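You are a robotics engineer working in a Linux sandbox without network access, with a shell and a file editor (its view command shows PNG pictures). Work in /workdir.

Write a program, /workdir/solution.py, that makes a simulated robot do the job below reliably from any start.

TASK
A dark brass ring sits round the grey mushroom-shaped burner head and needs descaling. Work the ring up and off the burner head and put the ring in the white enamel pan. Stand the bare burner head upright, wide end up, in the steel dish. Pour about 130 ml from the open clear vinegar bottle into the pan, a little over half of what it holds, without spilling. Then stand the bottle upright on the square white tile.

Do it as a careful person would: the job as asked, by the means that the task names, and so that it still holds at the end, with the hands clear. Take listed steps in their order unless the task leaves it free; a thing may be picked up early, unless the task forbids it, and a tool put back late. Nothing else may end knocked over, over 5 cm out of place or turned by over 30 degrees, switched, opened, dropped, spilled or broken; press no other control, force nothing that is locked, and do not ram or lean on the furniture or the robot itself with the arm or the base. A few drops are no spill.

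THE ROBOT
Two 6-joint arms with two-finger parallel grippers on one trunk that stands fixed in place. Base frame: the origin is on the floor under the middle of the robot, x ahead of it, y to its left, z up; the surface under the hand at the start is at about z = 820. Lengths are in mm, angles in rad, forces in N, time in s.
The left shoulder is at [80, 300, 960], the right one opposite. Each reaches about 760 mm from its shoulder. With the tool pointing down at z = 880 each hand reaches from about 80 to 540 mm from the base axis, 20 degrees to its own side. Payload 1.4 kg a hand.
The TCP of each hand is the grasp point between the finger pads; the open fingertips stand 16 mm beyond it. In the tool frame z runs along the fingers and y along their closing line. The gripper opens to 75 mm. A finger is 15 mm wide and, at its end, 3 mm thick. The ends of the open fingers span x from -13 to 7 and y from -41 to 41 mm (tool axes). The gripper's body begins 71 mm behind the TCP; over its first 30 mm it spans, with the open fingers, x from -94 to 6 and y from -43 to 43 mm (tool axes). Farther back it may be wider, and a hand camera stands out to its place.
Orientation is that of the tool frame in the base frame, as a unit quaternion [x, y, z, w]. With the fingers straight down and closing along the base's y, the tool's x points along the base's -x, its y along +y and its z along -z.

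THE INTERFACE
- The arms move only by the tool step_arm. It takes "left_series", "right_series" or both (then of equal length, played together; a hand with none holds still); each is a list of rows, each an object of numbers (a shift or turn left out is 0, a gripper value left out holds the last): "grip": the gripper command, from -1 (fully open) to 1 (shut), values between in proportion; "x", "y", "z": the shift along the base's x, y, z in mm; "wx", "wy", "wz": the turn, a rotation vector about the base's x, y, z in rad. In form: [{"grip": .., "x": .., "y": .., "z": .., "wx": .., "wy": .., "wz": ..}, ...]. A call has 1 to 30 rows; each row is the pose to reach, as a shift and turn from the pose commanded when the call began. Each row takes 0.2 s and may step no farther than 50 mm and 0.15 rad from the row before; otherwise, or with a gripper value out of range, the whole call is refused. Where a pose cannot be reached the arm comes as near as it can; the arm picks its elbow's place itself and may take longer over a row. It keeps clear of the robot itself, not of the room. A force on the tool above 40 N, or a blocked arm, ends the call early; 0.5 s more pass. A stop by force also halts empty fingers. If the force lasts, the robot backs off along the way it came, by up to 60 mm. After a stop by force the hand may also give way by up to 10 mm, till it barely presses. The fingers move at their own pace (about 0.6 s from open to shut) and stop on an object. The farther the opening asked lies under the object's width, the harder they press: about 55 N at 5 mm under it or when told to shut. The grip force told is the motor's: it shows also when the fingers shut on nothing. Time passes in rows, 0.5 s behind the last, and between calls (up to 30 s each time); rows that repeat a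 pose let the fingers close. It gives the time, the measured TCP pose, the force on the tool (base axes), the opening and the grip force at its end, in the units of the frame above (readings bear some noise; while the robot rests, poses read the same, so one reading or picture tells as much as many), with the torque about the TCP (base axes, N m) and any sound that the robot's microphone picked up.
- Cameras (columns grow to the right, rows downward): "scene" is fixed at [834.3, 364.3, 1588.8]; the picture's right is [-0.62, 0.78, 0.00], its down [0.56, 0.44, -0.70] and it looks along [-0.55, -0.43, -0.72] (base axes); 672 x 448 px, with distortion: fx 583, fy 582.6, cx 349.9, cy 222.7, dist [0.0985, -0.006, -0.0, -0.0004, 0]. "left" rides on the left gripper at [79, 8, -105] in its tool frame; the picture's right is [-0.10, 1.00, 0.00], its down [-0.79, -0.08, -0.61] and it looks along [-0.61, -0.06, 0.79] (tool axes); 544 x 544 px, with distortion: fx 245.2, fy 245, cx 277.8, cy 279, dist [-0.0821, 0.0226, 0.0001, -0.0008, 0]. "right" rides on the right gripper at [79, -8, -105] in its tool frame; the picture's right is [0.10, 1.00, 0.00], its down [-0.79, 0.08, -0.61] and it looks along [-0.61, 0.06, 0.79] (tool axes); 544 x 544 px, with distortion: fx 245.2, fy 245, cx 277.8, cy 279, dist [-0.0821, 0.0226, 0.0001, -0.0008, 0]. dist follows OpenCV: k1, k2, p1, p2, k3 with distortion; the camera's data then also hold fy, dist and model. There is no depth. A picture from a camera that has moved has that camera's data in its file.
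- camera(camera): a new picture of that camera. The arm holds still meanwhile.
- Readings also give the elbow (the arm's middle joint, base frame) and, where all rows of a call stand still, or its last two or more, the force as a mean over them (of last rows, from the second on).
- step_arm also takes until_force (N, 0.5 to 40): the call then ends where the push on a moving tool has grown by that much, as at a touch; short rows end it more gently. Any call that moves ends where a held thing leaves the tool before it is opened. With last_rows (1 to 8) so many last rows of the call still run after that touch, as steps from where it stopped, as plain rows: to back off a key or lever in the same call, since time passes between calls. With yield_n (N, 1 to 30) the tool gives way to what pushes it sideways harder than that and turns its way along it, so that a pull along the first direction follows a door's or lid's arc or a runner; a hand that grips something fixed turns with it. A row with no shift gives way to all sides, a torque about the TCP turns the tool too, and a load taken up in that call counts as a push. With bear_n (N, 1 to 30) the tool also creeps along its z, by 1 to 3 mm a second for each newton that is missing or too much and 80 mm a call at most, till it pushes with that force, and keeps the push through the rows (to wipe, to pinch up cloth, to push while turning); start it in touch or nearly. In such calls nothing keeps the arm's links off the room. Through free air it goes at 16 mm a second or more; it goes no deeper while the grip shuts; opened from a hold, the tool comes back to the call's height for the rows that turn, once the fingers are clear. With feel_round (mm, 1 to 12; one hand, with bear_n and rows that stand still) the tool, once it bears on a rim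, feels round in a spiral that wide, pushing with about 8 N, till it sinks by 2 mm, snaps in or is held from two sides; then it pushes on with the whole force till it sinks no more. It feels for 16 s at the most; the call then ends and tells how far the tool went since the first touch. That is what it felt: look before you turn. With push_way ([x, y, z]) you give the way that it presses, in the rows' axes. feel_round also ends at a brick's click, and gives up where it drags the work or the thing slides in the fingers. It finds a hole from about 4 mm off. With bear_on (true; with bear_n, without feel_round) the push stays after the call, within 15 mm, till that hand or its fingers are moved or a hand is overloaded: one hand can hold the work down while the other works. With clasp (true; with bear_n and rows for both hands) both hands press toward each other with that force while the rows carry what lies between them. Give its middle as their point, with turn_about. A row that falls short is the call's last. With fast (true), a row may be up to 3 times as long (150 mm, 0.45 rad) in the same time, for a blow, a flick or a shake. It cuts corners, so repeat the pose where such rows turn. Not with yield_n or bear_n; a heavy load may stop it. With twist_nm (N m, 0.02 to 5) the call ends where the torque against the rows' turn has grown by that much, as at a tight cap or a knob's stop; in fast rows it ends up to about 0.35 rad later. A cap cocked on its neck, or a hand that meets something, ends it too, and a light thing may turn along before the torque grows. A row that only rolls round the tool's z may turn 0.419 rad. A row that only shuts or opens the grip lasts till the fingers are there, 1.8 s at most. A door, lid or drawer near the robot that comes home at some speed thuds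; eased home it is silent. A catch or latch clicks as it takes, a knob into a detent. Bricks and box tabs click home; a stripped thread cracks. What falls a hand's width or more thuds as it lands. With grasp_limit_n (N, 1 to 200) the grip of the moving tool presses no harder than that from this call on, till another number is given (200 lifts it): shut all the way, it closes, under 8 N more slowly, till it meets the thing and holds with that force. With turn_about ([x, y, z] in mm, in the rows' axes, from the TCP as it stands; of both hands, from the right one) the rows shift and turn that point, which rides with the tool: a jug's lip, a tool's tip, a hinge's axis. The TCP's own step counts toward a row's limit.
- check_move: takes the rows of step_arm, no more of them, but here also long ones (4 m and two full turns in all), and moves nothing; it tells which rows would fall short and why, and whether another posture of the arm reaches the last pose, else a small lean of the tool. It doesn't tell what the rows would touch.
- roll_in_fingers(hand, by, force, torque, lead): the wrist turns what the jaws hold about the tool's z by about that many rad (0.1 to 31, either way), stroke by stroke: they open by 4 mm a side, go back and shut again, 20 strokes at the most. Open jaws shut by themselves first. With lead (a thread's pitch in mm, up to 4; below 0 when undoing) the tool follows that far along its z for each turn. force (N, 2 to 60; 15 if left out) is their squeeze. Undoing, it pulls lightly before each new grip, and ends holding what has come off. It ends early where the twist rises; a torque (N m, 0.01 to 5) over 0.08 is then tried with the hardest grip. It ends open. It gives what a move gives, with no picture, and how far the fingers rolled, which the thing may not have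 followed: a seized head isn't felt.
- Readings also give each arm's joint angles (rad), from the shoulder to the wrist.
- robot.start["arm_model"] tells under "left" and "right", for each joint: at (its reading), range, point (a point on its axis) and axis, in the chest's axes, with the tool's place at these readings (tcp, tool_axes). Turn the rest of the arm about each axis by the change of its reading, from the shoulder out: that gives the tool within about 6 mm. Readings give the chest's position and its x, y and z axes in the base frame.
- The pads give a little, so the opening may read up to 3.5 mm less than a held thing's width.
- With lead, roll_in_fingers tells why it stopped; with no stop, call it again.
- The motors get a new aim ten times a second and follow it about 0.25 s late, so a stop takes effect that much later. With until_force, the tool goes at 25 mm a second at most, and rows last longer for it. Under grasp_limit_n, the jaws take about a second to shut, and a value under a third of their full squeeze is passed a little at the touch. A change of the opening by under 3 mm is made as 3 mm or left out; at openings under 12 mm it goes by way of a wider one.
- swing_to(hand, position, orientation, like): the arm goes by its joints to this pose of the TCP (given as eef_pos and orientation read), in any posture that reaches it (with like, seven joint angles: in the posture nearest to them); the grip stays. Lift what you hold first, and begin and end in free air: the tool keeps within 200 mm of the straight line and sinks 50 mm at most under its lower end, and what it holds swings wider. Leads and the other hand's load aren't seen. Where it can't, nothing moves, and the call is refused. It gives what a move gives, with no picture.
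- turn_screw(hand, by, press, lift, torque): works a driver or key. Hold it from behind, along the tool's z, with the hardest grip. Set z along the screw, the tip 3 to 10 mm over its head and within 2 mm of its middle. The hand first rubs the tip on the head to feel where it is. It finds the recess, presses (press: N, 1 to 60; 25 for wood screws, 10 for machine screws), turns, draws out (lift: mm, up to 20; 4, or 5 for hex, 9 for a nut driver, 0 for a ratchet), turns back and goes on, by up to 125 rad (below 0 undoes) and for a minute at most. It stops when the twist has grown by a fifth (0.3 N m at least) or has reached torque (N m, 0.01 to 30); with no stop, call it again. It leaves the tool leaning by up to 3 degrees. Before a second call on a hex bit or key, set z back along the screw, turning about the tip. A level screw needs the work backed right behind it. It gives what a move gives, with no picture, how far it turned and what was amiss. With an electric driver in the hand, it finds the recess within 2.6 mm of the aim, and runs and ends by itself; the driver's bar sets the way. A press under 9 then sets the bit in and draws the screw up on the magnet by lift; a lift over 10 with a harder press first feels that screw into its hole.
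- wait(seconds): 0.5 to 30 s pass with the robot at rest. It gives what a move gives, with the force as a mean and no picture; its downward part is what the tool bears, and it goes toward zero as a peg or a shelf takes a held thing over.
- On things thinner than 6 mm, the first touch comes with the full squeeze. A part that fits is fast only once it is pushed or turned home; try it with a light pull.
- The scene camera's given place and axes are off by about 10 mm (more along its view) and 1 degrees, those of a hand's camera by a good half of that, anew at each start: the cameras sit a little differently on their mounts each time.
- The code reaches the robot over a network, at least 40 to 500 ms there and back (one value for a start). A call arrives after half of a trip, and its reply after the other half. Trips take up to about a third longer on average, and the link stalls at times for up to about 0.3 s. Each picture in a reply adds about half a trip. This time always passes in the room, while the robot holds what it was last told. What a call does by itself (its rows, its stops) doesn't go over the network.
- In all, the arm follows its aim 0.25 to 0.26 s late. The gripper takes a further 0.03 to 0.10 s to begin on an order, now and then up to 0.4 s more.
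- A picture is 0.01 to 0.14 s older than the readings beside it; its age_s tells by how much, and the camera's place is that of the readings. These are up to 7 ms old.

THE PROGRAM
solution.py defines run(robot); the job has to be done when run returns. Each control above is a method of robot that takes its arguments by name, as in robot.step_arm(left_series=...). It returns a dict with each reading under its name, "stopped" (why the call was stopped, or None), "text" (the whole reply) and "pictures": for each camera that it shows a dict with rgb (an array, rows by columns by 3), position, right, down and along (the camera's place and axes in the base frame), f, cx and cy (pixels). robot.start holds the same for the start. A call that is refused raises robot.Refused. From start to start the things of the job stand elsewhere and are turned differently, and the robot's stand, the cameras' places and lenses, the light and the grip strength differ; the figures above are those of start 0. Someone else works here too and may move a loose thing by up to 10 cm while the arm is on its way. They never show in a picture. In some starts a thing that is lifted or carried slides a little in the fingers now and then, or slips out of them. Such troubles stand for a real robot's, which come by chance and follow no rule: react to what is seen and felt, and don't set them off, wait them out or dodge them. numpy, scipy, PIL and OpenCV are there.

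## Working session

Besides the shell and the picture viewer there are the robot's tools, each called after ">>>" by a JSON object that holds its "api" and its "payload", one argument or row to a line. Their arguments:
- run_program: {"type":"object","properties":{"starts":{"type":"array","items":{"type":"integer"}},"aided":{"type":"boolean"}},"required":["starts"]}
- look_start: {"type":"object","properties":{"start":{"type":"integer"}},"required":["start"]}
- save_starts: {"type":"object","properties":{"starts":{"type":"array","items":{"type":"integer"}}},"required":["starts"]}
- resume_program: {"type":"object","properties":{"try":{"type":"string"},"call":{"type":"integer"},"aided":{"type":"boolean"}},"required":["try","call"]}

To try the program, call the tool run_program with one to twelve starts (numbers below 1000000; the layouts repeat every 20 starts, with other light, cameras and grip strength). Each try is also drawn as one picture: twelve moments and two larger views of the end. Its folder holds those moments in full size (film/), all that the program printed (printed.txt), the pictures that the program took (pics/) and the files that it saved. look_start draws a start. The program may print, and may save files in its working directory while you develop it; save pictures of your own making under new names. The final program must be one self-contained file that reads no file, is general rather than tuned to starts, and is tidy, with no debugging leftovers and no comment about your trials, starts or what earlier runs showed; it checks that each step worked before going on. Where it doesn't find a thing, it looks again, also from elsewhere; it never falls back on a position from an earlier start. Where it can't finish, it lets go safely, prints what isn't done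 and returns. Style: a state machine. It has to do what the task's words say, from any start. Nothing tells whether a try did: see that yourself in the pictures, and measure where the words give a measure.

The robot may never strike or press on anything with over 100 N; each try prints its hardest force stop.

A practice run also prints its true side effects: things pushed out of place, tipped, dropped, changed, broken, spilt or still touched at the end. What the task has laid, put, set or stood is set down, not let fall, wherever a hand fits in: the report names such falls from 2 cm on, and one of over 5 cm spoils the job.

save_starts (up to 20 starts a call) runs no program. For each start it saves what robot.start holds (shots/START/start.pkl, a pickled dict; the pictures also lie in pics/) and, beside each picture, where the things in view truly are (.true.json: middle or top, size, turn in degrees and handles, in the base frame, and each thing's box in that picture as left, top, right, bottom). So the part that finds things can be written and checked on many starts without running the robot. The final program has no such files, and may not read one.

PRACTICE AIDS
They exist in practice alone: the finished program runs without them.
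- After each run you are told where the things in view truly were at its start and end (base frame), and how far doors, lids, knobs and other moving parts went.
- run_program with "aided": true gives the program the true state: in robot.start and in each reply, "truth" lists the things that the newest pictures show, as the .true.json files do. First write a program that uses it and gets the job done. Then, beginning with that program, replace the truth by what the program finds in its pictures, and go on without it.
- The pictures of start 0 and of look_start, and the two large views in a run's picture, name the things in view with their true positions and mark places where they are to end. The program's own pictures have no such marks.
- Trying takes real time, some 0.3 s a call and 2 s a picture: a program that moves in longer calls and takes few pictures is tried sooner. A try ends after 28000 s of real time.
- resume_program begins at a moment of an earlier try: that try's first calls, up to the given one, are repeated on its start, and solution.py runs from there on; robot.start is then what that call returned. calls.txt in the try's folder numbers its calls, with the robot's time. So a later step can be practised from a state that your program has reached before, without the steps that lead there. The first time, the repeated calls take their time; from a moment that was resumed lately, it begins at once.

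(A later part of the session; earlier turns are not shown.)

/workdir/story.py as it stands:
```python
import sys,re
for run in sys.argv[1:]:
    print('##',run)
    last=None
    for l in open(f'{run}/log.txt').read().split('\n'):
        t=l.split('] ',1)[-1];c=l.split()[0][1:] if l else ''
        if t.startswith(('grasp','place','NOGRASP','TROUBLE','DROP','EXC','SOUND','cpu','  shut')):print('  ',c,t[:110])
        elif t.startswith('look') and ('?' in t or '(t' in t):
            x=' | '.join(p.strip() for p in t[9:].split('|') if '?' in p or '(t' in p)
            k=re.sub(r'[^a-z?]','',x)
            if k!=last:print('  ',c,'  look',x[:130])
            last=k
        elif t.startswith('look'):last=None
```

>>> {"api": "run_program", "payload": {
  "starts": [0,2,6,11,17],
  "aided": true
}}

```text
start 0: the program ran to its end; ended at 141 s after 98 calls; force stops 0; side effects: none; picture: runs/024_start0/film.png
truly, at the start (base frame, mm): brass collar middle [500.0, 0.0, 837.0], turned -90.0 degrees; enamel soaking pan middle [630.0, 10.0, 848.0], turned -90.0 degrees; stove burner head middle [500.0, 0.0, 845.0], turned -90.0 degrees; steel parts dish middle [464.0, 202.0, 841.0], turned -96.0 degrees; vinegar bottle middle [452.0, -110.0, 907.0], turned -109.0 degrees; glue drip tile middle [443.0, -213.0, 823.0], turned -93.0 degrees; vice jaw middle [418.0, 480.0, 890.0], slid to 0.0 (shut 0.0, open 80.0); vinegar bottle cap middle [560.0, -250.0, 827.0], turned -90.0 degrees; vice screw bar middle [343.0, 480.0, 866.0], turned to 0.0 degrees (shut 0.0, open 200.0); filler cap middle [713.0, -353.0, 968.0], turned -90.0 degrees; pressure lantern middle [790.0, -350.0, 1052.0], turned -90.0 degrees; plywood work stand middle [800.0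, -369.0, 852.0], turned -84.0 degrees; lantern bail middle [820.0, -392.0, 1003.0], turned to -0.0 degrees (shut 0.0, open 160.0)
truly, at the end (base frame, mm): brass collar middle [632.0, 10.0, 841.0], turned -102.0 degrees; enamel soaking pan middle [630.0, 10.0, 848.0], turned -90.0 degrees; stove burner head middle [466.0, 203.0, 859.0], turned -88.0 degrees; steel parts dish middle [464.0, 202.0, 841.0], turned -96.0 degrees; vinegar bottle middle [452.0, -110.0, 907.0], turned -109.0 degrees; glue drip tile middle [443.0, -213.0, 823.0], turned -93.0 degrees; vinegar bottle cap middle [560.0, -250.0, 827.0], turned -90.0 degrees; vice jaw middle [418.0, 480.0, 890.0], slid to 0.0 (shut 0.0, open 80.0); vice screw bar middle [343.0, 480.0, 866.0], turned to 0.0 degrees (shut 0.0, open 200.0); filler cap middle [713.0, -353.0, 968.0], turned -90.0 degrees; looped generator tube middle [780.0, -354.0, 1069.0], turned -90.0 degrees; half-inch spanner middle [742.0, 170.0, 823.0], turned 1.0 degrees; generator jam nut middle [792.0, -356.0, 1023.0], turned to 0.0 degrees (shut 0.0, open 1440.0); lantern mantle middle [801.0, -326.0, 1089.0], turned -90.0 degrees
truly, parts that move: vice jaw slides from 0 (shut) to 80 (open) mm: 0 at the start, 0 to 0 on the way, 0 at the end; vice screw bar turns from 0 (shut) to 200 (open) degrees: 0 at the start, 0 to 0 on the way, 0 at the end; lantern bail turns from 0 (shut) to 160 (open) degrees: -0 at the start, -0 to -0 on the way, -0 at the end; generator jam nut turns from 0 (shut) to 1440 (open) degrees: 0 at the start, 0 to 0 on the way, 0 at the end; left mantle holder turns from 0 (shut) to 8 (open) degrees: 0 at the start, 0 to 0 on the way, 0 at the end
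carry: (harness) the held thing left the tool

start 2: the program ran to its end; ended at 237 s after 162 calls; force stops 0; side effects: none; picture: runs/024_start2/film.png
truly, at the start (base frame, mm): brass collar middle [500.0, 0.0, 837.0], turned -90.0 degrees; enamel soaking pan middle [630.0, 10.0, 848.0], turned -90.0 degrees; stove burner head middle [500.0, 0.0, 845.0], turned -90.0 degrees; steel parts dish middle [505.0, 202.0, 841.0], turned -160.0 degrees; vinegar bottle middle [582.0, -169.0, 907.0], turned -93.0 degrees; glue drip tile middle [473.0, -273.0, 823.0], turned 113.0 degrees; vinegar bottle cap middle [560.0, -250.0, 827.0], turned -90.0 degrees; vice jaw middle [418.0, 480.0, 890.0], slid to 0.0 (shut 0.0, open 80.0); vice screw bar middle [343.0, 480.0, 866.0], turned to 0.0 degrees (shut 0.0, open 200.0); half-inch spanner middle [742.0, 170.0, 823.0], turned 1.0 degrees; three-eighths spanner middle [742.0, 120.0, 823.0], turned -6.0 degrees; pressure lantern middle [790.0, -350.0, 1052.0], turned -90.0 degrees; plywood work stand middle [800.0, -369.0, 852.0], turned -84.0 degrees; looped generator tube middle [780.0, -354.0, 1069.0], turned -90.0 degrees; lantern bail middle [820.0, -392.0, 1003.0], turned to -0.0 degrees (shut 0.0, open 160.0); hard foam pad middle [830.0, -128.0, 840.0], turned -90.0 degrees
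truly, at the end (base frame, mm): brass collar middle [634.0, 10.0, 841.0], turned -102.0 degrees; enamel soaking pan middle [630.0, 10.0, 848.0], turned -90.0 degrees; stove burner head middle [495.0, 192.0, 859.0], turned 148.0 degrees; steel parts dish middle [505.0, 202.0, 841.0], turned -160.0 degrees; vinegar bottle middle [582.0, -169.0, 907.0], turned -93.0 degrees; glue drip tile middle [473.0, -273.0, 823.0], turned 113.0 degrees; vinegar bottle cap middle [556.0, -251.0, 827.0], turned -90.0 degrees; vice jaw middle [418.0, 480.0, 890.0], slid to 0.0 (shut 0.0, open 80.0); vice screw bar middle [343.0, 480.0, 866.0], turned to 0.0 degrees (shut 0.0, open 200.0); filler cap middle [713.0, -353.0, 968.0], turned -90.0 degrees; looped generator tube middle [780.0, -354.0, 1069.0], turned -90.0 degrees; lantern mantle middle [801.0, -326.0, 1089.0], turned -90.0 degrees; generator jam nut middle [792.0, -356.0, 1023.0], turned to 0.0 degrees (shut 0.0, open 1440.0)
truly, parts that move: vice jaw slides from 0 (shut) to 80 (open) mm: 0 at the start, 0 to 0 on the way, 0 at the end; vice screw bar turns from 0 (shut) to 200 (open) degrees: 0 at the start, 0 to 0 on the way, 0 at the end; lantern bail turns from 0 (shut) to 160 (open) degrees: -0 at the start, -0 to -0 on the way, -0 at the end; generator jam nut turns from 0 (shut) to 1440 (open) degrees: 0 at the start, 0 to 0 on the way, 0 at the end; left mantle holder turns from 0 (shut) to 8 (open) degrees: 0 at the start, 0 to 0 on the way, 0 at the end
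carry: (harness) the held thing left the tool
set_down: the right hand cannot reach its aim

start 6: the program ran to its end; ended at 451 s after 142 calls; force stops 0; side effects: none; picture: runs/024_start6/film.png
truly, at the start (base frame, mm): brass collar middle [500.0, 50.0, 837.0], turned -90.0 degrees; enamel soaking pan middle [630.0, 60.0, 848.0], turned -90.0 degrees; stove burner head middle [500.0, 50.0, 845.0], turned -90.0 degrees; steel parts dish middle [530.0, 220.0, 841.0], turned -90.0 degrees; vinegar bottle middle [580.0, -111.0, 907.0], turned 6.0 degrees; glue drip tile middle [421.0, -173.0, 823.0], turned -138.0 degrees; vinegar bottle cap middle [560.0, -200.0, 827.0], turned -90.0 degrees; vice jaw middle [418.0, 530.0, 890.0], slid to 0.0 (shut 0.0, open 80.0); vice screw bar middle [343.0, 530.0, 866.0], turned to 0.0 degrees (shut 0.0, open 200.0); filler cap middle [713.0, -303.0, 968.0], turned -90.0 degrees; half-inch spanner middle [742.0, 220.0, 823.0], turned 1.0 degrees; three-eighths spanner middle [742.0, 170.0, 823.0], turned -6.0 degrees; plywood work stand middle [800.0, -319.0, 852.0], turned -84.0 degrees; pressure lantern middle [790.0, -300.0, 1052.0], turned -90.0 degrees; brass hand pump middle [680.0, -630.0, 830.0], turned 90.0 degrees
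truly, at the end (base frame, mm): brass collar middle [630.0, 61.0, 841.0], turned -94.0 degrees; enamel soaking pan middle [630.0, 60.0, 848.0], turned -90.0 degrees; stove burner head middle [522.0, 212.0, 859.0], turned 171.0 degrees; steel parts dish middle [530.0, 220.0, 841.0], turned -90.0 degrees; vinegar bottle middle [580.0, -111.0, 907.0], turned 6.0 degrees; glue drip tile middle [421.0, -173.0, 823.0], turned -138.0 degrees; vinegar bottle cap middle [560.0, -200.0, 827.0], turned -90.0 degrees; vice jaw middle [418.0, 530.0, 890.0], slid to 0.0 (shut 0.0, open 80.0); vice screw bar middle [343.0, 530.0, 866.0], turned to 0.0 degrees (shut 0.0, open 200.0); filler cap middle [713.0, -303.0, 968.0], turned -90.0 degrees; looped generator tube middle [780.0, -304.0, 1069.0], turned -90.0 degrees; lantern mantle middle [801.0, -276.0, 1089.0], turned -90.0 degrees; lantern mantle middle [801.0, -319.0, 1088.0], turned -90.0 degrees; right mantle holder middle [801.0, -321.0, 1112.0], turned to -0.0 degrees (shut 0.0, open 8.0); half-inch spanner middle [742.0, 220.0, 823.0], turned 1.0 degrees
truly, parts that move: vice jaw slides from 0 (shut) to 80 (open) mm: 0 at the start, 0 to 0 on the way, 0 at the end; vice screw bar turns from 0 (shut) to 200 (open) degrees: 0 at the start, 0 to 0 on the way, 0 at the end; generator jam nut turns from 0 (shut) to 1440 (open) degrees: 0 at the start, 0 to 0 on the way, 0 at the end; right mantle holder turns from 0 (shut) to 8 (open) degrees: -0 at the start, -0 to -0 on the way, -0 at the end; left mantle holder turns from 0 (shut) to 8 (open) degrees: 0 at the start, 0 to 0 on the way, 0 at the end; lantern bail turns from 0 (shut) to 160 (open) degrees: -0 at the start, -0 to -0 on the way, -0 at the end; fuel valve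 wheel turns from 0 (shut) to 180 (open) degrees: 0 at the start, 0 to 0 on the way, 0 at the end
carry: (harness) the held thing left the tool
survey: the head is not to be seen
survey: the head is not to be seen

start 11: the program ran to its end; ended at 152 s after 73 calls; force stops 0; side effects: none; picture: runs/024_start11/film.png
truly, at the start (base frame, mm): brass collar middle [450.0, 0.0, 837.0], turned -90.0 degrees; enamel soaking pan middle [580.0, 10.0, 848.0], turned -90.0 degrees; stove burner head middle [450.0, 0.0, 845.0], turned -90.0 degrees; steel parts dish middle [451.0, 207.0, 841.0], turned 169.0 degrees; vinegar bottle middle [573.0, -129.0, 907.0], turned 132.0 degrees; glue drip tile middle [375.0, -160.0, 823.0], turned -64.0 degrees; vinegar bottle cap middle [510.0, -250.0, 827.0], turned -90.0 degrees; vice jaw middle [368.0, 480.0, 890.0], slid to 0.0 (shut 0.0, open 80.0); vice screw bar middle [293.0, 480.0, 866.0], turned to 0.0 degrees (shut 0.0, open 200.0); filler cap middle [663.0, -353.0, 968.0], turned -90.0 degrees; half-inch spanner middle [692.0, 170.0, 823.0], turned 1.0 degrees; three-eighths spanner middle [692.0, 120.0, 823.0], turned -6.0 degrees; pressure lantern middle [740.0, -350.0, 1052.0], turned -90.0 degrees; plywood work stand middle [750.0, -369.0, 852.0], turned -84.0 degrees; looped generator tube middle [730.0, -354.0, 1069.0], turned -90.0 degrees; fuel valve wheel middle [754.0, -426.0, 989.0], turned to 0.0 degrees (shut 0.0, open 180.0)
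truly, at the end (base frame, mm): brass collar middle [580.0, 9.0, 841.0], turned -87.0 degrees; enamel soaking pan middle [580.0, 10.0, 848.0], turned -90.0 degrees; stove burner head middle [451.0, 107.0, 845.0], turned -91.0 degrees; steel parts dish middle [451.0, 207.0, 841.0], turned 169.0 degrees; vinegar bottle middle [573.0, -129.0, 907.0], turned 132.0 degrees; glue drip tile middle [375.0, -160.0, 823.0], turned -64.0 degrees; vinegar bottle cap middle [510.0, -250.0, 827.0], turned -90.0 degrees; vice jaw middle [368.0, 480.0, 890.0], slid to 0.0 (shut 0.0, open 80.0); filler cap middle [663.0, -353.0, 968.0], turned -90.0 degrees; vice screw bar middle [293.0, 480.0, 866.0], turned to 0.0 degrees (shut 0.0, open 200.0); looped generator tube middle [730.0, -354.0, 1069.0], turned -90.0 degrees; lantern mantle middle [751.0, -326.0, 1089.0], turned -90.0 degrees; generator jam nut middle [742.0, -356.0, 1023.0], turned to 0.0 degrees (shut 0.0, open 1440.0); left mantle holder middle [751.0, -328.0, 1112.0], turned to 0.0 degrees (shut 0.0, open 8.0); half-inch spanner middle [692.0, 170.0, 823.0], turned 1.0 degrees; lantern mantle middle [751.0, -369.0, 1088.0], turned -90.0 degrees
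truly, parts that move: vice jaw slides from 0 (shut) to 80 (open) mm: 0 at the start, 0 to 0 on the way, 0 at the end; vice screw bar turns from 0 (shut) to 200 (open) degrees: 0 at the start, 0 to 0 on the way, 0 at the end; fuel valve wheel turns from 0 (shut) to 180 (open) degrees: 0 at the start, 0 to 0 on the way, 0 at the end; lantern bail turns from 0 (shut) to 160 (open) degrees: -0 at the start, -0 to -0 on the way, -0 at the end; left mantle holder turns from 0 (shut) to 8 (open) degrees: 0 at the start, 0 to 0 on the way, 0 at the end; generator jam nut turns from 0 (shut) to 1440 (open) degrees: 0 at the start, 0 to 0 on the way, 0 at the end
carry: (harness) the held thing left the tool
approach: no hand can bring the head to the dish
approach: no hand can bring the head to the dish
approach: no hand can bring the head to the dish
approach: no hand can bring the head to the dish
Not done, or not seen to be: the head at the dish.
Not done, or not seen to be: the bottle at the tile.
Not done: the pouring.
About 0 ml have been poured.

start 17: the program ran to its end; ended at 149 s after 99 calls; force stops 0; side effects: none; picture: runs/024_start17/film.png
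truly, at the start (base frame, mm): brass collar middle [500.0, -50.0, 837.0], turned -90.0 degrees; enamel soaking pan middle [630.0, -40.0, 848.0], turned -90.0 degrees; stove burner head middle [500.0, -50.0, 845.0], turned -90.0 degrees; steel parts dish middle [531.0, 151.0, 841.0], turned -72.0 degrees; vinegar bottle middle [599.0, -168.0, 907.0], turned 2.0 degrees; glue drip tile middle [443.0, -183.0, 823.0], turned -115.0 degrees; vice jaw middle [418.0, 430.0, 890.0], slid to 0.0 (shut 0.0, open 80.0); vinegar bottle cap middle [560.0, -300.0, 827.0], turned -90.0 degrees; vice screw bar middle [343.0, 430.0, 866.0], turned to 0.0 degrees (shut 0.0, open 200.0); three-eighths spanner middle [742.0, 70.0, 823.0], turned -6.0 degrees; filler cap middle [713.0, -403.0, 968.0], turned -90.0 degrees; steel stove plate middle [900.0, 280.0, 824.0], turned -96.0 degrees; pressure lantern middle [790.0, -400.0, 1052.0], turned -90.0 degrees; plywood work stand middle [800.0, -419.0, 852.0], turned -84.0 degrees; hard foam pad middle [830.0, -178.0, 840.0], turned -90.0 degrees
truly, at the end (base frame, mm): brass collar middle [627.0, -42.0, 841.0], turned -95.0 degrees; enamel soaking pan middle [630.0, -40.0, 848.0], turned -90.0 degrees; stove burner head middle [531.0, 150.0, 859.0], turned 42.0 degrees; steel parts dish middle [531.0, 151.0, 841.0], turned -72.0 degrees; vinegar bottle middle [599.0, -168.0, 907.0], turned 2.0 degrees; glue drip tile middle [443.0, -183.0, 823.0], turned -115.0 degrees; vice jaw middle [418.0, 430.0, 890.0], slid to 0.0 (shut 0.0, open 80.0); vice screw bar middle [343.0, 430.0, 866.0], turned to 0.0 degrees (shut 0.0, open 200.0); vinegar bottle cap middle [560.0, -300.0, 827.0], turned -90.0 degrees; filler cap middle [713.0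, -403.0, 968.0], turned -90.0 degrees
truly, parts that move: vice jaw slides from 0 (shut) to 80 (open) mm: 0 at the start, 0 to 0 on the way, 0 at the end; vice screw bar turns from 0 (shut) to 200 (open) degrees: 0 at the start, 0 to 0 on the way, 0 at the end
carry: (harness) the held thing left the tool
```

```bash
cd /workdir; python story.py runs/024_start0 runs/024_start2 runs/024_start6 runs/024_start11 runs/024_start17
```

```text
## runs/024_start0
   6 grasp ring [497.9  -2.4 837.5] t0 left g0 p50 sw20
   18   shut 66.2
   22 place (array([627.4,   5.7, 841.5]), 0)
   40 grasp head [498.2  -3.  845. ] t0 left g0 p45 sw20
   52   shut 46.2
   56 place (array([463.4, 198.5, 859. ]), 0)
   56 DROP head 5 14 roll -1.7
   57 TROUBLE (harness) the held thing left the tool
   63 grasp head [492.3  43.6 849. ] t0 left g0 p50 sw10
   73   shut 46.5
   77 place (array([463.4, 198.8, 859. ]), 0)
   96 cpu 47
## runs/024_start2
   6 grasp ring [500.8  -1.4 837.5] t0 left g0 p50 sw20
   14 grasp ring [503.2  -2.9 837.5] t0 left g0 p50 sw20
   26   shut 66.5
   30 place (array([632.7,   6.6, 844.4]), 5)
   49 grasp head [503.1  -2.7 845. ] t0 left g0 p50 sw20
   64   shut 46.3
   68 place (array([509. , 198.3, 859. ]), 0)
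   68 DROP head 9 14 roll -1.6
   69 TROUBLE (harness) the held thing left the tool
   75   look head +5-4(t179/180 z+1) 66:9/59:9/62:8
   75 grasp head [519.3 210.8 860. ] t179 left g2 p-45 sw57
   90   shut 38.9
   94 place (array([ 474.7, -155.3,  842.7]), 84)
   108   look head +4-3(t81/84 z-1) 43:6/55:8/71:7
   112 grasp head [ 470.7 -152.5  842.2] t81 right g1 p45 sw90
   128   shut 46.8
   132 place (array([503. , 189.9, 859. ]), 0)
   137 TROUBLE the right hand cannot reach its aim
   141 place (array([496.3, 182.3, 859. ]), 0)
   160 cpu 71
## runs/024_start6
   6 grasp ring [503.8  50.2 837.5] t0 left g0 p50 sw10
   18   shut 65.8
   22 place (array([633.5,  58.9, 841.5]), 0)
   38 grasp head [504.1  49.4 845. ] t0 left g0 p50 sw20
   52   shut 46.7
   56 place (array([534.8, 218.9, 859. ]), 0)
   56 DROP head 2 12 roll 1.3
   57 TROUBLE (harness) the held thing left the tool
   63   look head? +14-18 12:4/15:9/7:9
   78 TROUBLE the head is not to be seen
   98 TROUBLE the head is not to be seen
   103   look head +3+3(t7/0 z+1) 46:6/56:9/53:9
   103 grasp head [501.6 111.8 846.1] t7 right g0 p40 sw13
   117   shut 46.4
   121 place (array([526.9, 211.7, 859. ]), 0)
   140 cpu 453
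## runs/024_start11
   6 grasp ring [450.8  -1.5 837.5] t0 right g0 p50 sw-10
   18   shut 68.2
   22 place (array([581.4,  11.7, 841.5]), 0)
   38 grasp head [453.    1.5 845. ] t0 left g0 p50 sw30
   51   shut 46.0
   55 place (array([452.4, 208.2, 859. ]), 0)
   55 DROP head 6 14 roll 1.5
   56 TROUBLE (harness) the held thing left the tool
   62   look head +2+2(t177/0 z-3) 55:5/47:9/35:6
   62 NOGRASP
   62 TROUBLE no hand can bring the head to the dish
   65 NOGRASP
   65 TROUBLE no hand can bring the head to the dish
   68 NOGRASP
   68 TROUBLE no hand can bring the head to the dish
   71 NOGRASP
   71 TROUBLE no hand can bring the head to the dish
   71 cpu 94
## runs/024_start17
   6 grasp ring [504.  -46.  837.5] t0 right g0 p50 sw0
   18   shut 68.4
   22 place (array([635.4, -31.6, 841.5]), 0)
   41 grasp head [508.1 -41.5 845. ] t0 left g0 p50 sw30
   53   shut 46.3
   57 place (array([535. , 159.6, 859. ]), 0)
   57 DROP head 2 14 roll -1.3
   58 TROUBLE (harness) the held thing left the tool
   64   look head +9+10(t15/0 z+1) 53:9/58:8/40:9
   64 grasp head [500.6  -0.  845.8] t15 left g1 p45 sw-57
   78   shut 47.3
   82 place (array([535.2, 160.1, 859. ]), 0)
   97 cpu 48
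```

```bash
cd /workdir; cat p1_vision.py
```

```text
"""Ring into the pan, burner head into the dish, vinegar into the pan, bottle onto the tile.

The things are found by fitting their outlines to the pictures. The same fits keep track of how
far each hand truly lies from its readings. The job itself is a state machine (class Job).
Lengths are in mm, angles in rad, all in the base frame unless said otherwise.
"""
import collections
import copy
import functools
import heapq
import itertools

import cv2
import numpy as np
from scipy.ndimage import gaussian_filter1d
from scipy.spatial.distance import cdist
from scipy.spatial.transform import Rotation

TABLE = 820.0
UP = np.array([0.0, 0.0, 1.0])
BENCH = ((300.0, 790.0), (-440.0, 330.0))       # where things are looked for: x range, y range

# Round things: convex parts, each a profile of (radius, height over the foot).
PROFILES = {
    "pan": [[(74.0, 4.0), (82.0, 55.0)]],
    "dish": [[(60.0, 0.0), (75.0, 42.0)]],
    "ring": [[(34.0, 0.0), (34.0, 35.3)]],
    "head": [[(20.0, 0.0), (20.0, 4.5)], [(8.0, 4.5), (8.0, 36.5)], [(24.0, 36.5), (24.0, 46.5)]],
    "bottle": [[(27.0, 1.0), (30.8, 5.0), (30.8, 115.0), (12.4, 152.0), (12.4, 175.0)]],
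}
TILE_HALF = 45.0
RADIUS = {"pan": 82.0, "dish": 75.0, "ring": 34.0, "head": 24.0, "bottle": 31.0, "tile": 55.0}
HEIGHT = {"pan": 55.0, "dish": 42.0, "ring": 35.0, "head": 50.0, "bottle": 175.0, "tile": 6.0}
FLOOR = {"pan": 4.0, "dish": 14.0, "tile": 6.0}  # height at which other things stand on these
# How high a standing thing is by the distance from its axis, the rims made a little thicker.
TOPS = {"pan": ((74, 78, 84, 85), (4, 55, 55, 0)), "dish": ((60, 71, 77, 78), (14, 42, 42, 0)),
        "head": ((10, 24, 25), (50, 46, 0)), "ring": ((29, 30, 36, 37), (0, 35, 35, 0)),
        "bottle": ((30, 31), (175, 0)), "tile": ((45, 46), (6, 0))}
ON_SIDE = {"ring": 90.0, "head": 84.0}          # degrees of tilt at which these lie
FALLEN = {"ring": (22.0, 45.0, 68.0, 90.0), "head": (20.0, 38.0, 60.0, 84.0, 110.0, 145.0, 180.0)}

# What marks an outline: inside brighter, inside yellower, inside greener, inside olive, any edge.
CUES = {"pan": (1, 0, 0, 0, 0), "tile": (1, 0, 0, 0, 0), "ring": (0, 1, 0, 0, 0),
        "dish": (0, 0, 0, 0, 1), "head": (0, 0, 0, 0.6, 0.4), "bottle": (0, 0, 0.4, 0, 0.6),
        "finger": (-1, 0, 0, 0, 0)}

# Outline of a finger as its hand's camera sees it (tool frame, y from the pad's face).
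FINGER = np.array([(5.6, 27.8, -58.6), (5.6, 7.6, -9.2), (5.7, 2.9, 15.6), (5.7, 0.5, 18.4),
                   (-7.3, -0.2, 15.3), (-49.3, 2.0, -32.5)])


def turn(vector):
    return Rotation.from_rotvec(vector).as_matrix()


def turn_vector(matrix):
    return Rotation.from_matrix(matrix).as_rotvec()


def unit(v):
    return v / np.maximum(np.linalg.norm(v, axis=-1, keepdims=True), 1e-9)


def heading(angle):
    """Level unit vector(s) at this angle from the x axis."""
    return np.stack([np.cos(angle), np.sin(angle), np.zeros_like(angle)], -1)


def flat_distance(a, b):
    return np.linalg.norm((np.asarray(a) - b)[..., :2], axis=-1)


def bearing_of(v):
    return np.arctan2(v[1], v[0])


def jacobian(function, x, step=0.01):
    """Value and forward-difference Jacobian of a function."""
    value = function(x)
    return value, np.stack([(function(x + d) - value) / step for d in step * np.eye(len(x))], -1)


# ---------------------------------------------------------------------------------- shapes

class Thing:
    """A thing of the job: the middle of its foot (p) and its axes (R)."""

    def __init__(self, name, p, R=None):
        self.name = name
        self.p = np.array(p, float)
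        self.R = np.eye(3) if R is None else R

    def to_base(self, local):
        return local @ self.R.T + self.p

    def to_local(self, points):
        return (points - self.p) @ self.R

    def moved(self, p, R):
        """The same thing, seen from a frame in which the present one lies at this pose."""
        return Thing(self.name, R @ self.p + p, R @ self.R)

    def shifted(self, shift):
        return Thing(self.name, self.p + shift, self.R)

    def middle(self):
        return self.to_base(HEIGHT[self.name] / 2 * UP)

    def tilt(self):
        """Angle of the thing's axis from the upright, in degrees."""
        return np.degrees(np.arccos(np.clip(self.R[2, 2], -1, 1)))

    def stands(self):
        return self.tilt() < 8 and self.p[2] < TABLE + 20

    def outline(self, eye, step):
        """Local points, tangents and outward directions of the edges that face the eye."""
        eye = self.to_local(eye)
        if self.name == "tile":
            pieces = self._tile_edges(step)
        else:
            pieces = [piece for profile in PROFILES[self.name]
                      for piece in self._round_edges(profile, eye, step)]
        return [np.vstack(column) for column in zip(*pieces)]

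    @staticmethod
    def _tile_edges(step):
        along = np.arange(4 - TILE_HALF, TILE_HALF - 3, step)[:, None]
        ones = np.ones_like(along)
        for out in heading(np.arange(4) * np.pi / 2):
            tangent = np.cross(UP, out)
            middle = TILE_HALF * out + HEIGHT["tile"] * UP
            yield middle + along * tangent, ones * tangent, ones * out

    def _round_edges(self, profile, eye, step):
        distance, bearing = max(np.hypot(eye[0], eye[1]), 1.0), bearing_of(eye)
        is_stem = profile[0][0] < 10
        # A face shows where the cosine of the angle from the bearing is over its limit.
        limits = [-np.inf if eye[2] < profile[0][1] else np.inf]
        for (r0, z0), (r1, z1) in zip(profile, profile[1:]):
            limit = (r0 + (r1 - r0) / (z1 - z0) * (eye[2] - z0)) / distance
            limits.append(limit)
            count = int((z1 - z0) / step)
            if abs(limit) < 1 and count and self.name != "dish":
                share = (np.arange(count)[:, None] + 0.5) / count
                for out in heading(bearing + np.array([1, -1]) * np.arccos(limit)):
                    low, high = out * r0 + z0 * UP, out * r1 + z1 * UP
                    yield (low + share * (high - low), np.tile(unit(high - low), (count, 1)),
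                           np.tile(out, (count, 1)))
        limits.append(-np.inf if eye[2] > profile[-1][1] else np.inf)
        middle = (profile[0][1] + profile[-1][1]) / 2
        for k, (r, z) in enumerate(profile):
            is_top = k == len(profile) - 1
            if is_stem or (self.name == "dish" and not is_top) or (r < 15 and not is_top):
                continue
            angles = np.arange(0, 2 * np.pi, step / r)
            below, above = (np.cos(angles - bearing) > limits[k + j] for j in (0, 1))
            rim_shows = is_top and self.name in ("pan", "dish", "head")
            shown = below | above if rim_shows else below ^ above
            out = heading(angles[shown])
            points, tangents = out * r + z * UP, np.cross(UP, out)
            across = unit(np.cross(tangents, eye - points))
            across *= np.sign((across * (points - middle * UP)).sum(1))[:, None]
            yield points, tangents, np.where((below ^ above)[shown, None], across, out)

    def hides(self, points, eye, margin):
        """Which of the points this thing hides from the eye."""
        hidden = np.zeros(len(points), bool)
        start = self.to_local(points)
        way = self.to_local(eye) - start
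        rise = np.where(abs(way[:, 2]) < 1e-6, 1e-6, way[:, 2])
        nearest = -(start * way)[:, :2].sum(1) / np.maximum((way[:, :2] ** 2).sum(1), 1e-9)
        for profile in PROFILES.get(self.name, ()):
            r, z = np.array(profile).T
            at_foot, at_top = (z[0] - start[:, 2]) / rise, (z[-1] - start[:, 2]) / rise
            first = np.maximum(np.minimum(at_foot, at_top), 0)
            last = np.minimum(np.maximum(at_foot, at_top), 1)
            closest = start + way * np.clip(nearest, first, last)[:, None]
            hit = (first < last) & (flat_distance(closest, 0)
                                    < np.interp(closest[:, 2], z, r) + margin)
            if self.name in FLOOR:
                leaves = flat_distance(start + way * at_top[:, None], 0)
                by_wall = (start[:, 2] < z[-1]) & ((at_top < 0) | (leaves > r[-1] - 2 - margin))
                hit = np.where(flat_distance(start, 0) < r[-1] - 4, by_wall, hit)
            hidden |= hit
        return hidden

    def distance(self, points):
        """Distance of points from the thing's material, below 0 within it."""
        local = self.to_local(points)
        r, z = flat_distance(local, 0), local[..., 2]
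        if self.name in ("pan", "dish"):
            wall_r, wall_z = np.array(PROFILES[self.name][0]).T
            aside = abs(r - np.interp(z, wall_z, wall_r) + 1) - 1
            aside = np.where(r < wall_r[0], np.minimum(aside, z - FLOOR[self.name]), aside)
        elif self.name == "bottle":
            aside = r - np.interp(z, (115, 152), (31, 13))
        else:
            aside = r - RADIUS[self.name]
        beyond = np.maximum(z - HEIGHT[self.name], -z)
        return np.where((aside > 0) & (beyond > 0), np.hypot(aside, beyond),
                        np.maximum(aside, beyond))


class Fingers(Thing):
    """The two fingers of a hand, in its tool frame."""

    def __init__(self, width):
        super().__init__("finger", np.zeros(3))
        self.width = width

    def outline(self, eye, step):
        pieces = []
        for side in (1, -1):
            corners = (FINGER + [0, self.width / 2, 0]) * [1, side, 1]
            for a, b in zip(corners, corners[1:]):
                count = max(1, int(np.linalg.norm(b - a) / (2 * step)))
                points = a + (np.arange(count)[:, None] + 0.5) / count * (b - a)
                pieces.append((points, np.tile(unit(b - a), (count, 1)),
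                               side * unit(np.cross(b - a, eye - points))))
        return [np.vstack(column) for column in zip(*pieces)]


def floor_under(name, points, others):
    """The points, raised or lowered to the surface on which this thing would rest there."""
    z = np.full(np.shape(points)[:-1], TABLE)
    for other in others:
        if other.name in FLOOR and name not in FLOOR:
            z[flat_distance(points, other.p) < 0.8 * RADIUS[other.name]] = TABLE + FLOOR[other.name]
    return np.concatenate([points[..., :2], z[..., None]], -1)


def laid(name, spot, tilt=0.0, yaw=0.0):
    """The thing at rest with its middle over a spot, its top leaning toward yaw by tilt degrees."""
    angle = np.radians(tilt)
    R = turn(yaw * UP) @ turn((0.0, angle, 0.0))
    lowest = min(np.vstack(PROFILES[name]) @ (-np.sin(angle), np.cos(angle))) if tilt else 0.0
    return Thing(name, spot - HEIGHT[name] / 2 * np.sin(angle) * heading(yaw) - lowest * UP, R)


def dropped(thing, shifts, others):
    """The level shifts of a thing on the table, raised so that it rests on the low things."""
    around = heading(np.arange(36) * np.pi / 18)
    rims = np.vstack([r * around + z * UP for r, z in np.vstack(PROFILES[thing.name])])
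    points, rise = thing.to_base(rims) + shifts[:, None], np.zeros(len(shifts))
    for other in others:
        if other.stands() and flat_distance(other.p, thing.p) < 170:
            top = other.p[2] + np.interp(flat_distance(points, other.p), *TOPS[other.name])
            rise = np.maximum(rise, (top - points[..., 2]).max(1))
    return (shifts + rise[:, None] * UP)[rise < 60]


def attitudes(name, fallen):
    """The pairs of tilt and yaw that a search tries."""
    if name == "tile":
        return [(0.0, yaw) for yaw in np.radians(np.arange(0, 90, 7.5))]
    return [(tilt, yaw) for tilt in (0.0, *(FALLEN[name] if fallen else ())) for yaw in
            np.linspace(0, 2 * np.pi, 1 + int(17.5 * np.sin(np.radians(tilt))), endpoint=False)]


# -------------------------------------------------------------------------------- pictures

class View:
    """A picture with its camera's place (p) and axes (R: right, down, along)."""

    def __init__(self, camera, picture):
        self.camera = camera
        self.p = np.array(picture["position"], float)
        self.R = Rotation.from_matrix(
            np.c_[picture["right"], picture["down"], picture["along"]]).as_matrix()
        self.focal = np.array([picture["f"], picture.get("fy", picture["f"])])
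        self.centre = np.array([picture["cx"], picture["cy"]])
        self.dist = np.array(picture.get("dist", np.zeros(5)), float)
        self.image = cv2.GaussianBlur(np.asarray(picture["rgb"], np.float32) / 255, (0, 0), 0.7)
        self.free = np.zeros(self.image.shape[:2], np.uint8)     # pixels that show the room
        self.free[4:-4, 4:-4] = 1
        self.placed = None      # the camera's pose as a function of its error state
        self.blockers = []      # things in the hands, which may hide others
        self._maps = {}

    def pixels(self, seen):
        """Pixels of points given in the camera's axes."""
        depth = np.maximum(seen[..., 2], 1.0)
        x, y = np.clip(seen[..., 0] / depth, -2, 2), np.clip(seen[..., 1] / depth, -2, 2)
        k1, k2, p1, p2, k3 = self.dist
        r2 = x * x + y * y
        gain = 1 + r2 * (k1 + r2 * (k2 + r2 * k3))
        return np.stack([x * gain + 2 * p1 * x * y + p2 * (r2 + 2 * x * x),
                         y * gain + 2 * p2 * x * y + p1 * (r2 + 2 * y * y)],
                        -1) * self.focal + self.centre

    def project(self, points):
        return self.pixels((points - self.p) @ self.R)

    def blank_out(self, points, margin):
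        """Marks the pixels within the hull of these points as showing nothing of use."""
        points = points[(points - self.p) @ self.R[:, 2] > 20]
        if len(points) < 3:
            return
        hull = cv2.convexHull(np.rint(self.project(points)).astype(np.int32))
        cv2.fillConvexPoly(self.free, hull, 0)
        cv2.polylines(self.free, [hull], True, 0, 2 * margin)

    @staticmethod
    def nearest(image, uv):
        rows = np.clip(np.rint(uv[..., 1]), 0, image.shape[0] - 1).astype(int)
        columns = np.clip(np.rint(uv[..., 0]), 0, image.shape[1] - 1).astype(int)
        return image[rows, columns]

    def sample(self, uv):
        """Colours at a two-dimensional array of pixels."""
        uv = uv.astype(np.float32)
        return cv2.remap(self.image, uv[..., 0], uv[..., 1], cv2.INTER_LINEAR,
                         borderMode=cv2.BORDER_REPLICATE)

    def edge_maps(self, blur):
        """Direction fields of the edges, two channels for each of the CUES."""
        if not self._maps:
            red, green, blue = np.log(self.image + 0.08).transpose(2, 0, 1)
            olive = cv2.GaussianBlur(1.5 * green - 0.5 * red - blue, (0, 0), 1.2)
            olive = np.interp(olive - np.median(olive), (-0.02, 0.12, 0.3), (0.0, 0.14, 0.0))
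            fields = []
            for channel, smooth, faint in (((red + green + blue) / 3, 0.6, 0.06),
                                           ((red + green) / 2 - blue, 1.0, 0.04),
                                           (green - red, 1.5, 0.01),
                                           (olive.astype(np.float32), 1.0, 0.004)):
                channel = cv2.GaussianBlur(channel, (0, 0), smooth)
                slope = (cv2.Sobel(channel, cv2.CV_32F, 1, 0)
                         + 1j * cv2.Sobel(channel, cv2.CV_32F, 0, 1)) / 8
                fields.append(-slope / np.hypot(abs(slope), faint))
                if len(fields) == 1:
                    any_edge = slope ** 2 / (abs(slope) ** 2 + 0.018 ** 2)
            parts = [part * self.free for f in fields + [any_edge] for part in (f.real, f.imag)]
            self._maps[0] = np.dstack(parts).astype(np.float32)
        if blur not in self._maps:
            self._maps[blur] = cv2.GaussianBlur(self._maps[0], (0, 0), blur)
        return self._maps[blur]

    @staticmethod
    def cue_weights(name, normals):
        *signed, edge = CUES[name]
        x, y = normals.T
        doubled = np.c_[x * x - y * y, 2 * x * y]
        return np.c_[np.kron(signed, normals), edge * doubled].astype(np.float32)

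    def agreement(self, uv, weights, blur):
        """How well edges lie under these pixels, from about 0 to 1, for each pixel."""
        return np.einsum("...nk,nk->...n", self.nearest(self.edge_maps(blur), uv), weights)

    def edges(self, thing, others=(), spacing=4.0, framed=True):
        """Local points and pixel normals of the visible outline, and the share of it they are."""
        step = np.clip(spacing * np.linalg.norm(thing.p - self.p) / self.focal[0], 1.5, 12.0)
        local, tangents, outward = thing.outline(self.p, step)
        points = thing.to_base(local)
        uv = self.project(points)
        normals = unit(self.project(thing.to_base(local + 0.3 * tangents)) - uv) @ [[0, -1], [1, 0]]
        out = self.project(thing.to_base(local + 0.3 * outward)) - uv
        normals *= np.where((normals * out).sum(1) < 0, -1, 1)[:, None]
        shown = self.nearest(self.free, uv) > 0 if framed else np.ones(len(uv), bool)
        if thing.name == "head":
            shown &= ~thing.hides(thing.to_base(local + 1.5 * outward), self.p, 0.0)
        for other in [*others, *self.blockers]:
            if other.name != thing.name:
                shown &= ~other.hides(points, self.p, 2.0)
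        return local[shown], normals[shown], shown.mean()

    def support(self, thing, others=()):
        """Agreement of the picture with the thing's visible outline, and the visible share."""
        local, normals, share = self.edges(thing, others)
        if len(local) < 8:
            return 0.0, 0.0
        uv = self.project(thing.to_base(local))
        return self.agreement(uv, self.cue_weights(thing.name, normals), 1.0).mean(), share

    def scan(self, thing, shifts, others):
        """For each shift of a thing: the agreement of its outline, and the share that shows."""
        local, normals, _ = self.edges(thing, (), 6.0, framed=False)
        if len(local) < 8:
            return np.zeros((2, len(shifts)))
        points = thing.to_base(local) + shifts[:, None]
        uv = self.project(points)
        free = self.nearest(self.free, uv) > 0
        for other in others:
            free[free] = ~other.hides(points[free], self.p, 2.0)
        agreement = self.agreement(uv, self.cue_weights(thing.name, normals), 2.0)
        return (agreement * free).mean(1), free.mean(1)

    def match(self, name, uv, normals, reach):
        """The best edge within reach of each pixel along its normal: its distance and a weight."""
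        offsets = np.arange(-reach - 3, reach + 3.01, 0.5)
        line = uv[:, None] + offsets[:, None] * normals[:, None]
        aside = (normals @ [[0, 1], [-1, 0]])[:, None]
        colour = sum(self.sample(line + k * aside) for k in (-1.5, 0, 1.5)) / 3

        def slope(values):
            return 2 * gaussian_filter1d(values, 1.4, axis=1, order=1)

        change, level = slope(colour), colour.mean((1, 2))[:, None] + 0.1
        if name == "ring":
            strength = -0.7 * slope((colour[..., :2].mean(2) - colour[..., 2])
                                    / (colour.mean(2) + 0.08))
        elif CUES[name][0]:
            strength = -CUES[name][0] * change.mean(2) / level
        else:
            strength = np.sqrt((change ** 2).mean(2)
                               + 9 * (change[..., 1] - change[..., 0]) ** 2) / level
        peaks = ((strength >= np.roll(strength, 1, 1)) & (strength > np.roll(strength, -1, 1))
                 & (abs(offsets) <= reach) & (strength > 0))
        merit = np.where(peaks, np.sqrt(abs(strength)) * np.exp(-0.5 * (offsets / reach) ** 2), -1)
        best, rows = np.clip(merit.argmax(1), 1, len(offsets) - 2), np.arange(len(uv))
        before, top, after = (strength[rows, best + k] for k in (-1, 0, 1))
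        fine = 0.25 * np.clip((before - after) / np.minimum(before - 2 * top + after, -1e-9), -1, 1)
        weight = np.where(peaks[rows, best], top ** 2 / (top ** 2 + 0.025 ** 2), 0.0)
        return offsets[best] + fine, weight


def fit(view, model, mean, covariance, others=()):
    """Lays outlines on a picture's edges, starting from a Gaussian belief about a state.

    model(state) gives the camera's pose and a list of things; the others only hide parts.
    Leaves the view at its fitted pose and returns the new mean and covariance.
    """
    root = np.linalg.cholesky(covariance)
    z, information = np.zeros(len(mean)), np.eye(len(mean))

    def outlines(spacing):
        (view.p, view.R), things = model(mean + root @ z)
        local, normals, _ = zip(*(view.edges(t, [*things, *others], spacing) for t in things))

        def pixels(state):
            (p, R), moved = model(mean + root @ state)
            return view.pixels((np.vstack([t.to_base(a) for t, a in zip(moved, local)]) - p) @ R)

        uv, slopes = jacobian(pixels, z)
        names = np.repeat([t.name for t in things], [len(a) for a in local])
        return names, uv, np.vstack(normals), slopes

    for reach in (None, 5.0, 3.0, 2.5):
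        names, uv, normals, slopes = outlines(4.0 if reach else 6.0)
        if len(uv) < 10:
            break
        J = np.einsum("nk,nks->ns", normals, slopes)
        if reach is None:
            weights = np.vstack([view.cue_weights(name, normals[names == name])
                                 for name in dict.fromkeys(names)])
            ways = np.linalg.svd(J, full_matrices=False)[2][:8].T
            z = ways @ best_mixture(view, uv, slopes @ ways, weights)
            continue
        gaps, weights = np.zeros(len(uv)), np.zeros(len(uv))
        for name in set(names):
            own = names == name
            gaps[own], weights[own] = view.match(name, uv[own], normals[own], reach)
        change = np.zeros(len(z))
        for _ in range(5):
            weighted = J.T * weights / (1 + ((J @ change - gaps) / (0.25 * reach)) ** 2)
            information = np.eye(len(z)) + weighted @ J
            change = np.linalg.solve(information, weighted @ gaps - z)
        z = z + change
    view.p, view.R = model(mean + root @ z)[0]
    return mean + root @ z, root @ np.linalg.solve(information, root.T)


def best_mixture(view, uv, ways, weights):
    """Searches the mixture of some unit-normal ways of shifting pixels that lays them on edges."""
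    random = np.random.default_rng(0)

    def merit(tries, blur):
        shifted = uv + np.tensordot(tries, ways, (1, 2))
        return view.agreement(shifted, weights, blur).mean(1) * np.exp(-0.012 * (tries ** 2).sum(1))

    tries = 1.2 * random.normal(size=(2500, ways.shape[2]))
    tries[0] = 0
    for blur, spread in ((4.0, 0.35), (4.0, 0.2), (2.0, 0.15), (2.0, 0.08), (1.0, 0.05)):
        tries = np.repeat(tries[np.argsort(-merit(tries, blur))[:16]], 25, 0)
        tries += spread * random.normal(size=tries.shape) * (np.arange(400) % 25 > 0)[:, None]
    return tries[merit(tries, 1.0).argmax()]


def fit_free(view, thing, spread, others=()):
    """The thing as it fits the picture best, free to tilt and shift by about (rad, mm)."""
    camera, pivot = (view.p, view.R), thing.middle()

    def model(x):
        Q = turn(x[:3])
        return camera, [thing.moved(pivot - Q @ pivot + x[3:], Q)]

    return model(fit(view, model, np.zeros(6), np.diag(np.repeat(spread, 3) ** 2), others)[0])[1][0]


def search(views, name, area, others, fallen=False):
    """The likeliest poses of a thing within ((x0, x1), (y0, y1))."""
    others = [other for other in others if other.name != name]
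    cell = np.array([(x, y, 0.0) for x, y in itertools.product(np.arange(-26, 28, 4), repeat=2)])

    def standing_room(centre):
        spots = floor_under(name, centre + cell, others)
        for other in others:
            if {name, other.name} != {"ring", "head"}:
                room = 0.85 * (RADIUS[name] + RADIUS[other.name])
                spots = spots[(flat_distance(spots, other.p) > room)
                              | (abs(spots[:, 2] - other.p[2]) > 1)]
        return spots - centre

    def candidates(centre, tried):
        covers = [[other for other in others
                   if other.hides(centre[None], view.p, 40 + HEIGHT[name])[0]] for view in views]
        for attitude in tried:
            thing = laid(name, centre, *attitude)
            shifts = dropped(thing, cell, others) if fallen else standing_room(centre)
            if len(shifts):
                total, shown = np.sum([view.scan(thing, shifts, cover)
                                       for view, cover in zip(views, covers)], 0)
                merit = total / (shown + 0.35)
                yield merit.max(), thing.shifted(shifts[merit.argmax()])

    centres = [np.array([x, y, TABLE]) for x, y in itertools.product(
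        *(np.arange(low + 28, high + 28, 56.0) for low, high in area))]
    tried = attitudes(name, fallen)
    if fallen:
        centres = heapq.nlargest(8, centres, lambda centre: max(
            (merit for merit, _ in candidates(centre, tried[::6])), default=0.0))
    found = (pair for centre in centres for pair in candidates(centre, tried))
    return [thing for _, thing in heapq.nlargest(5 if fallen else 1, found, lambda pair: pair[0])]
```

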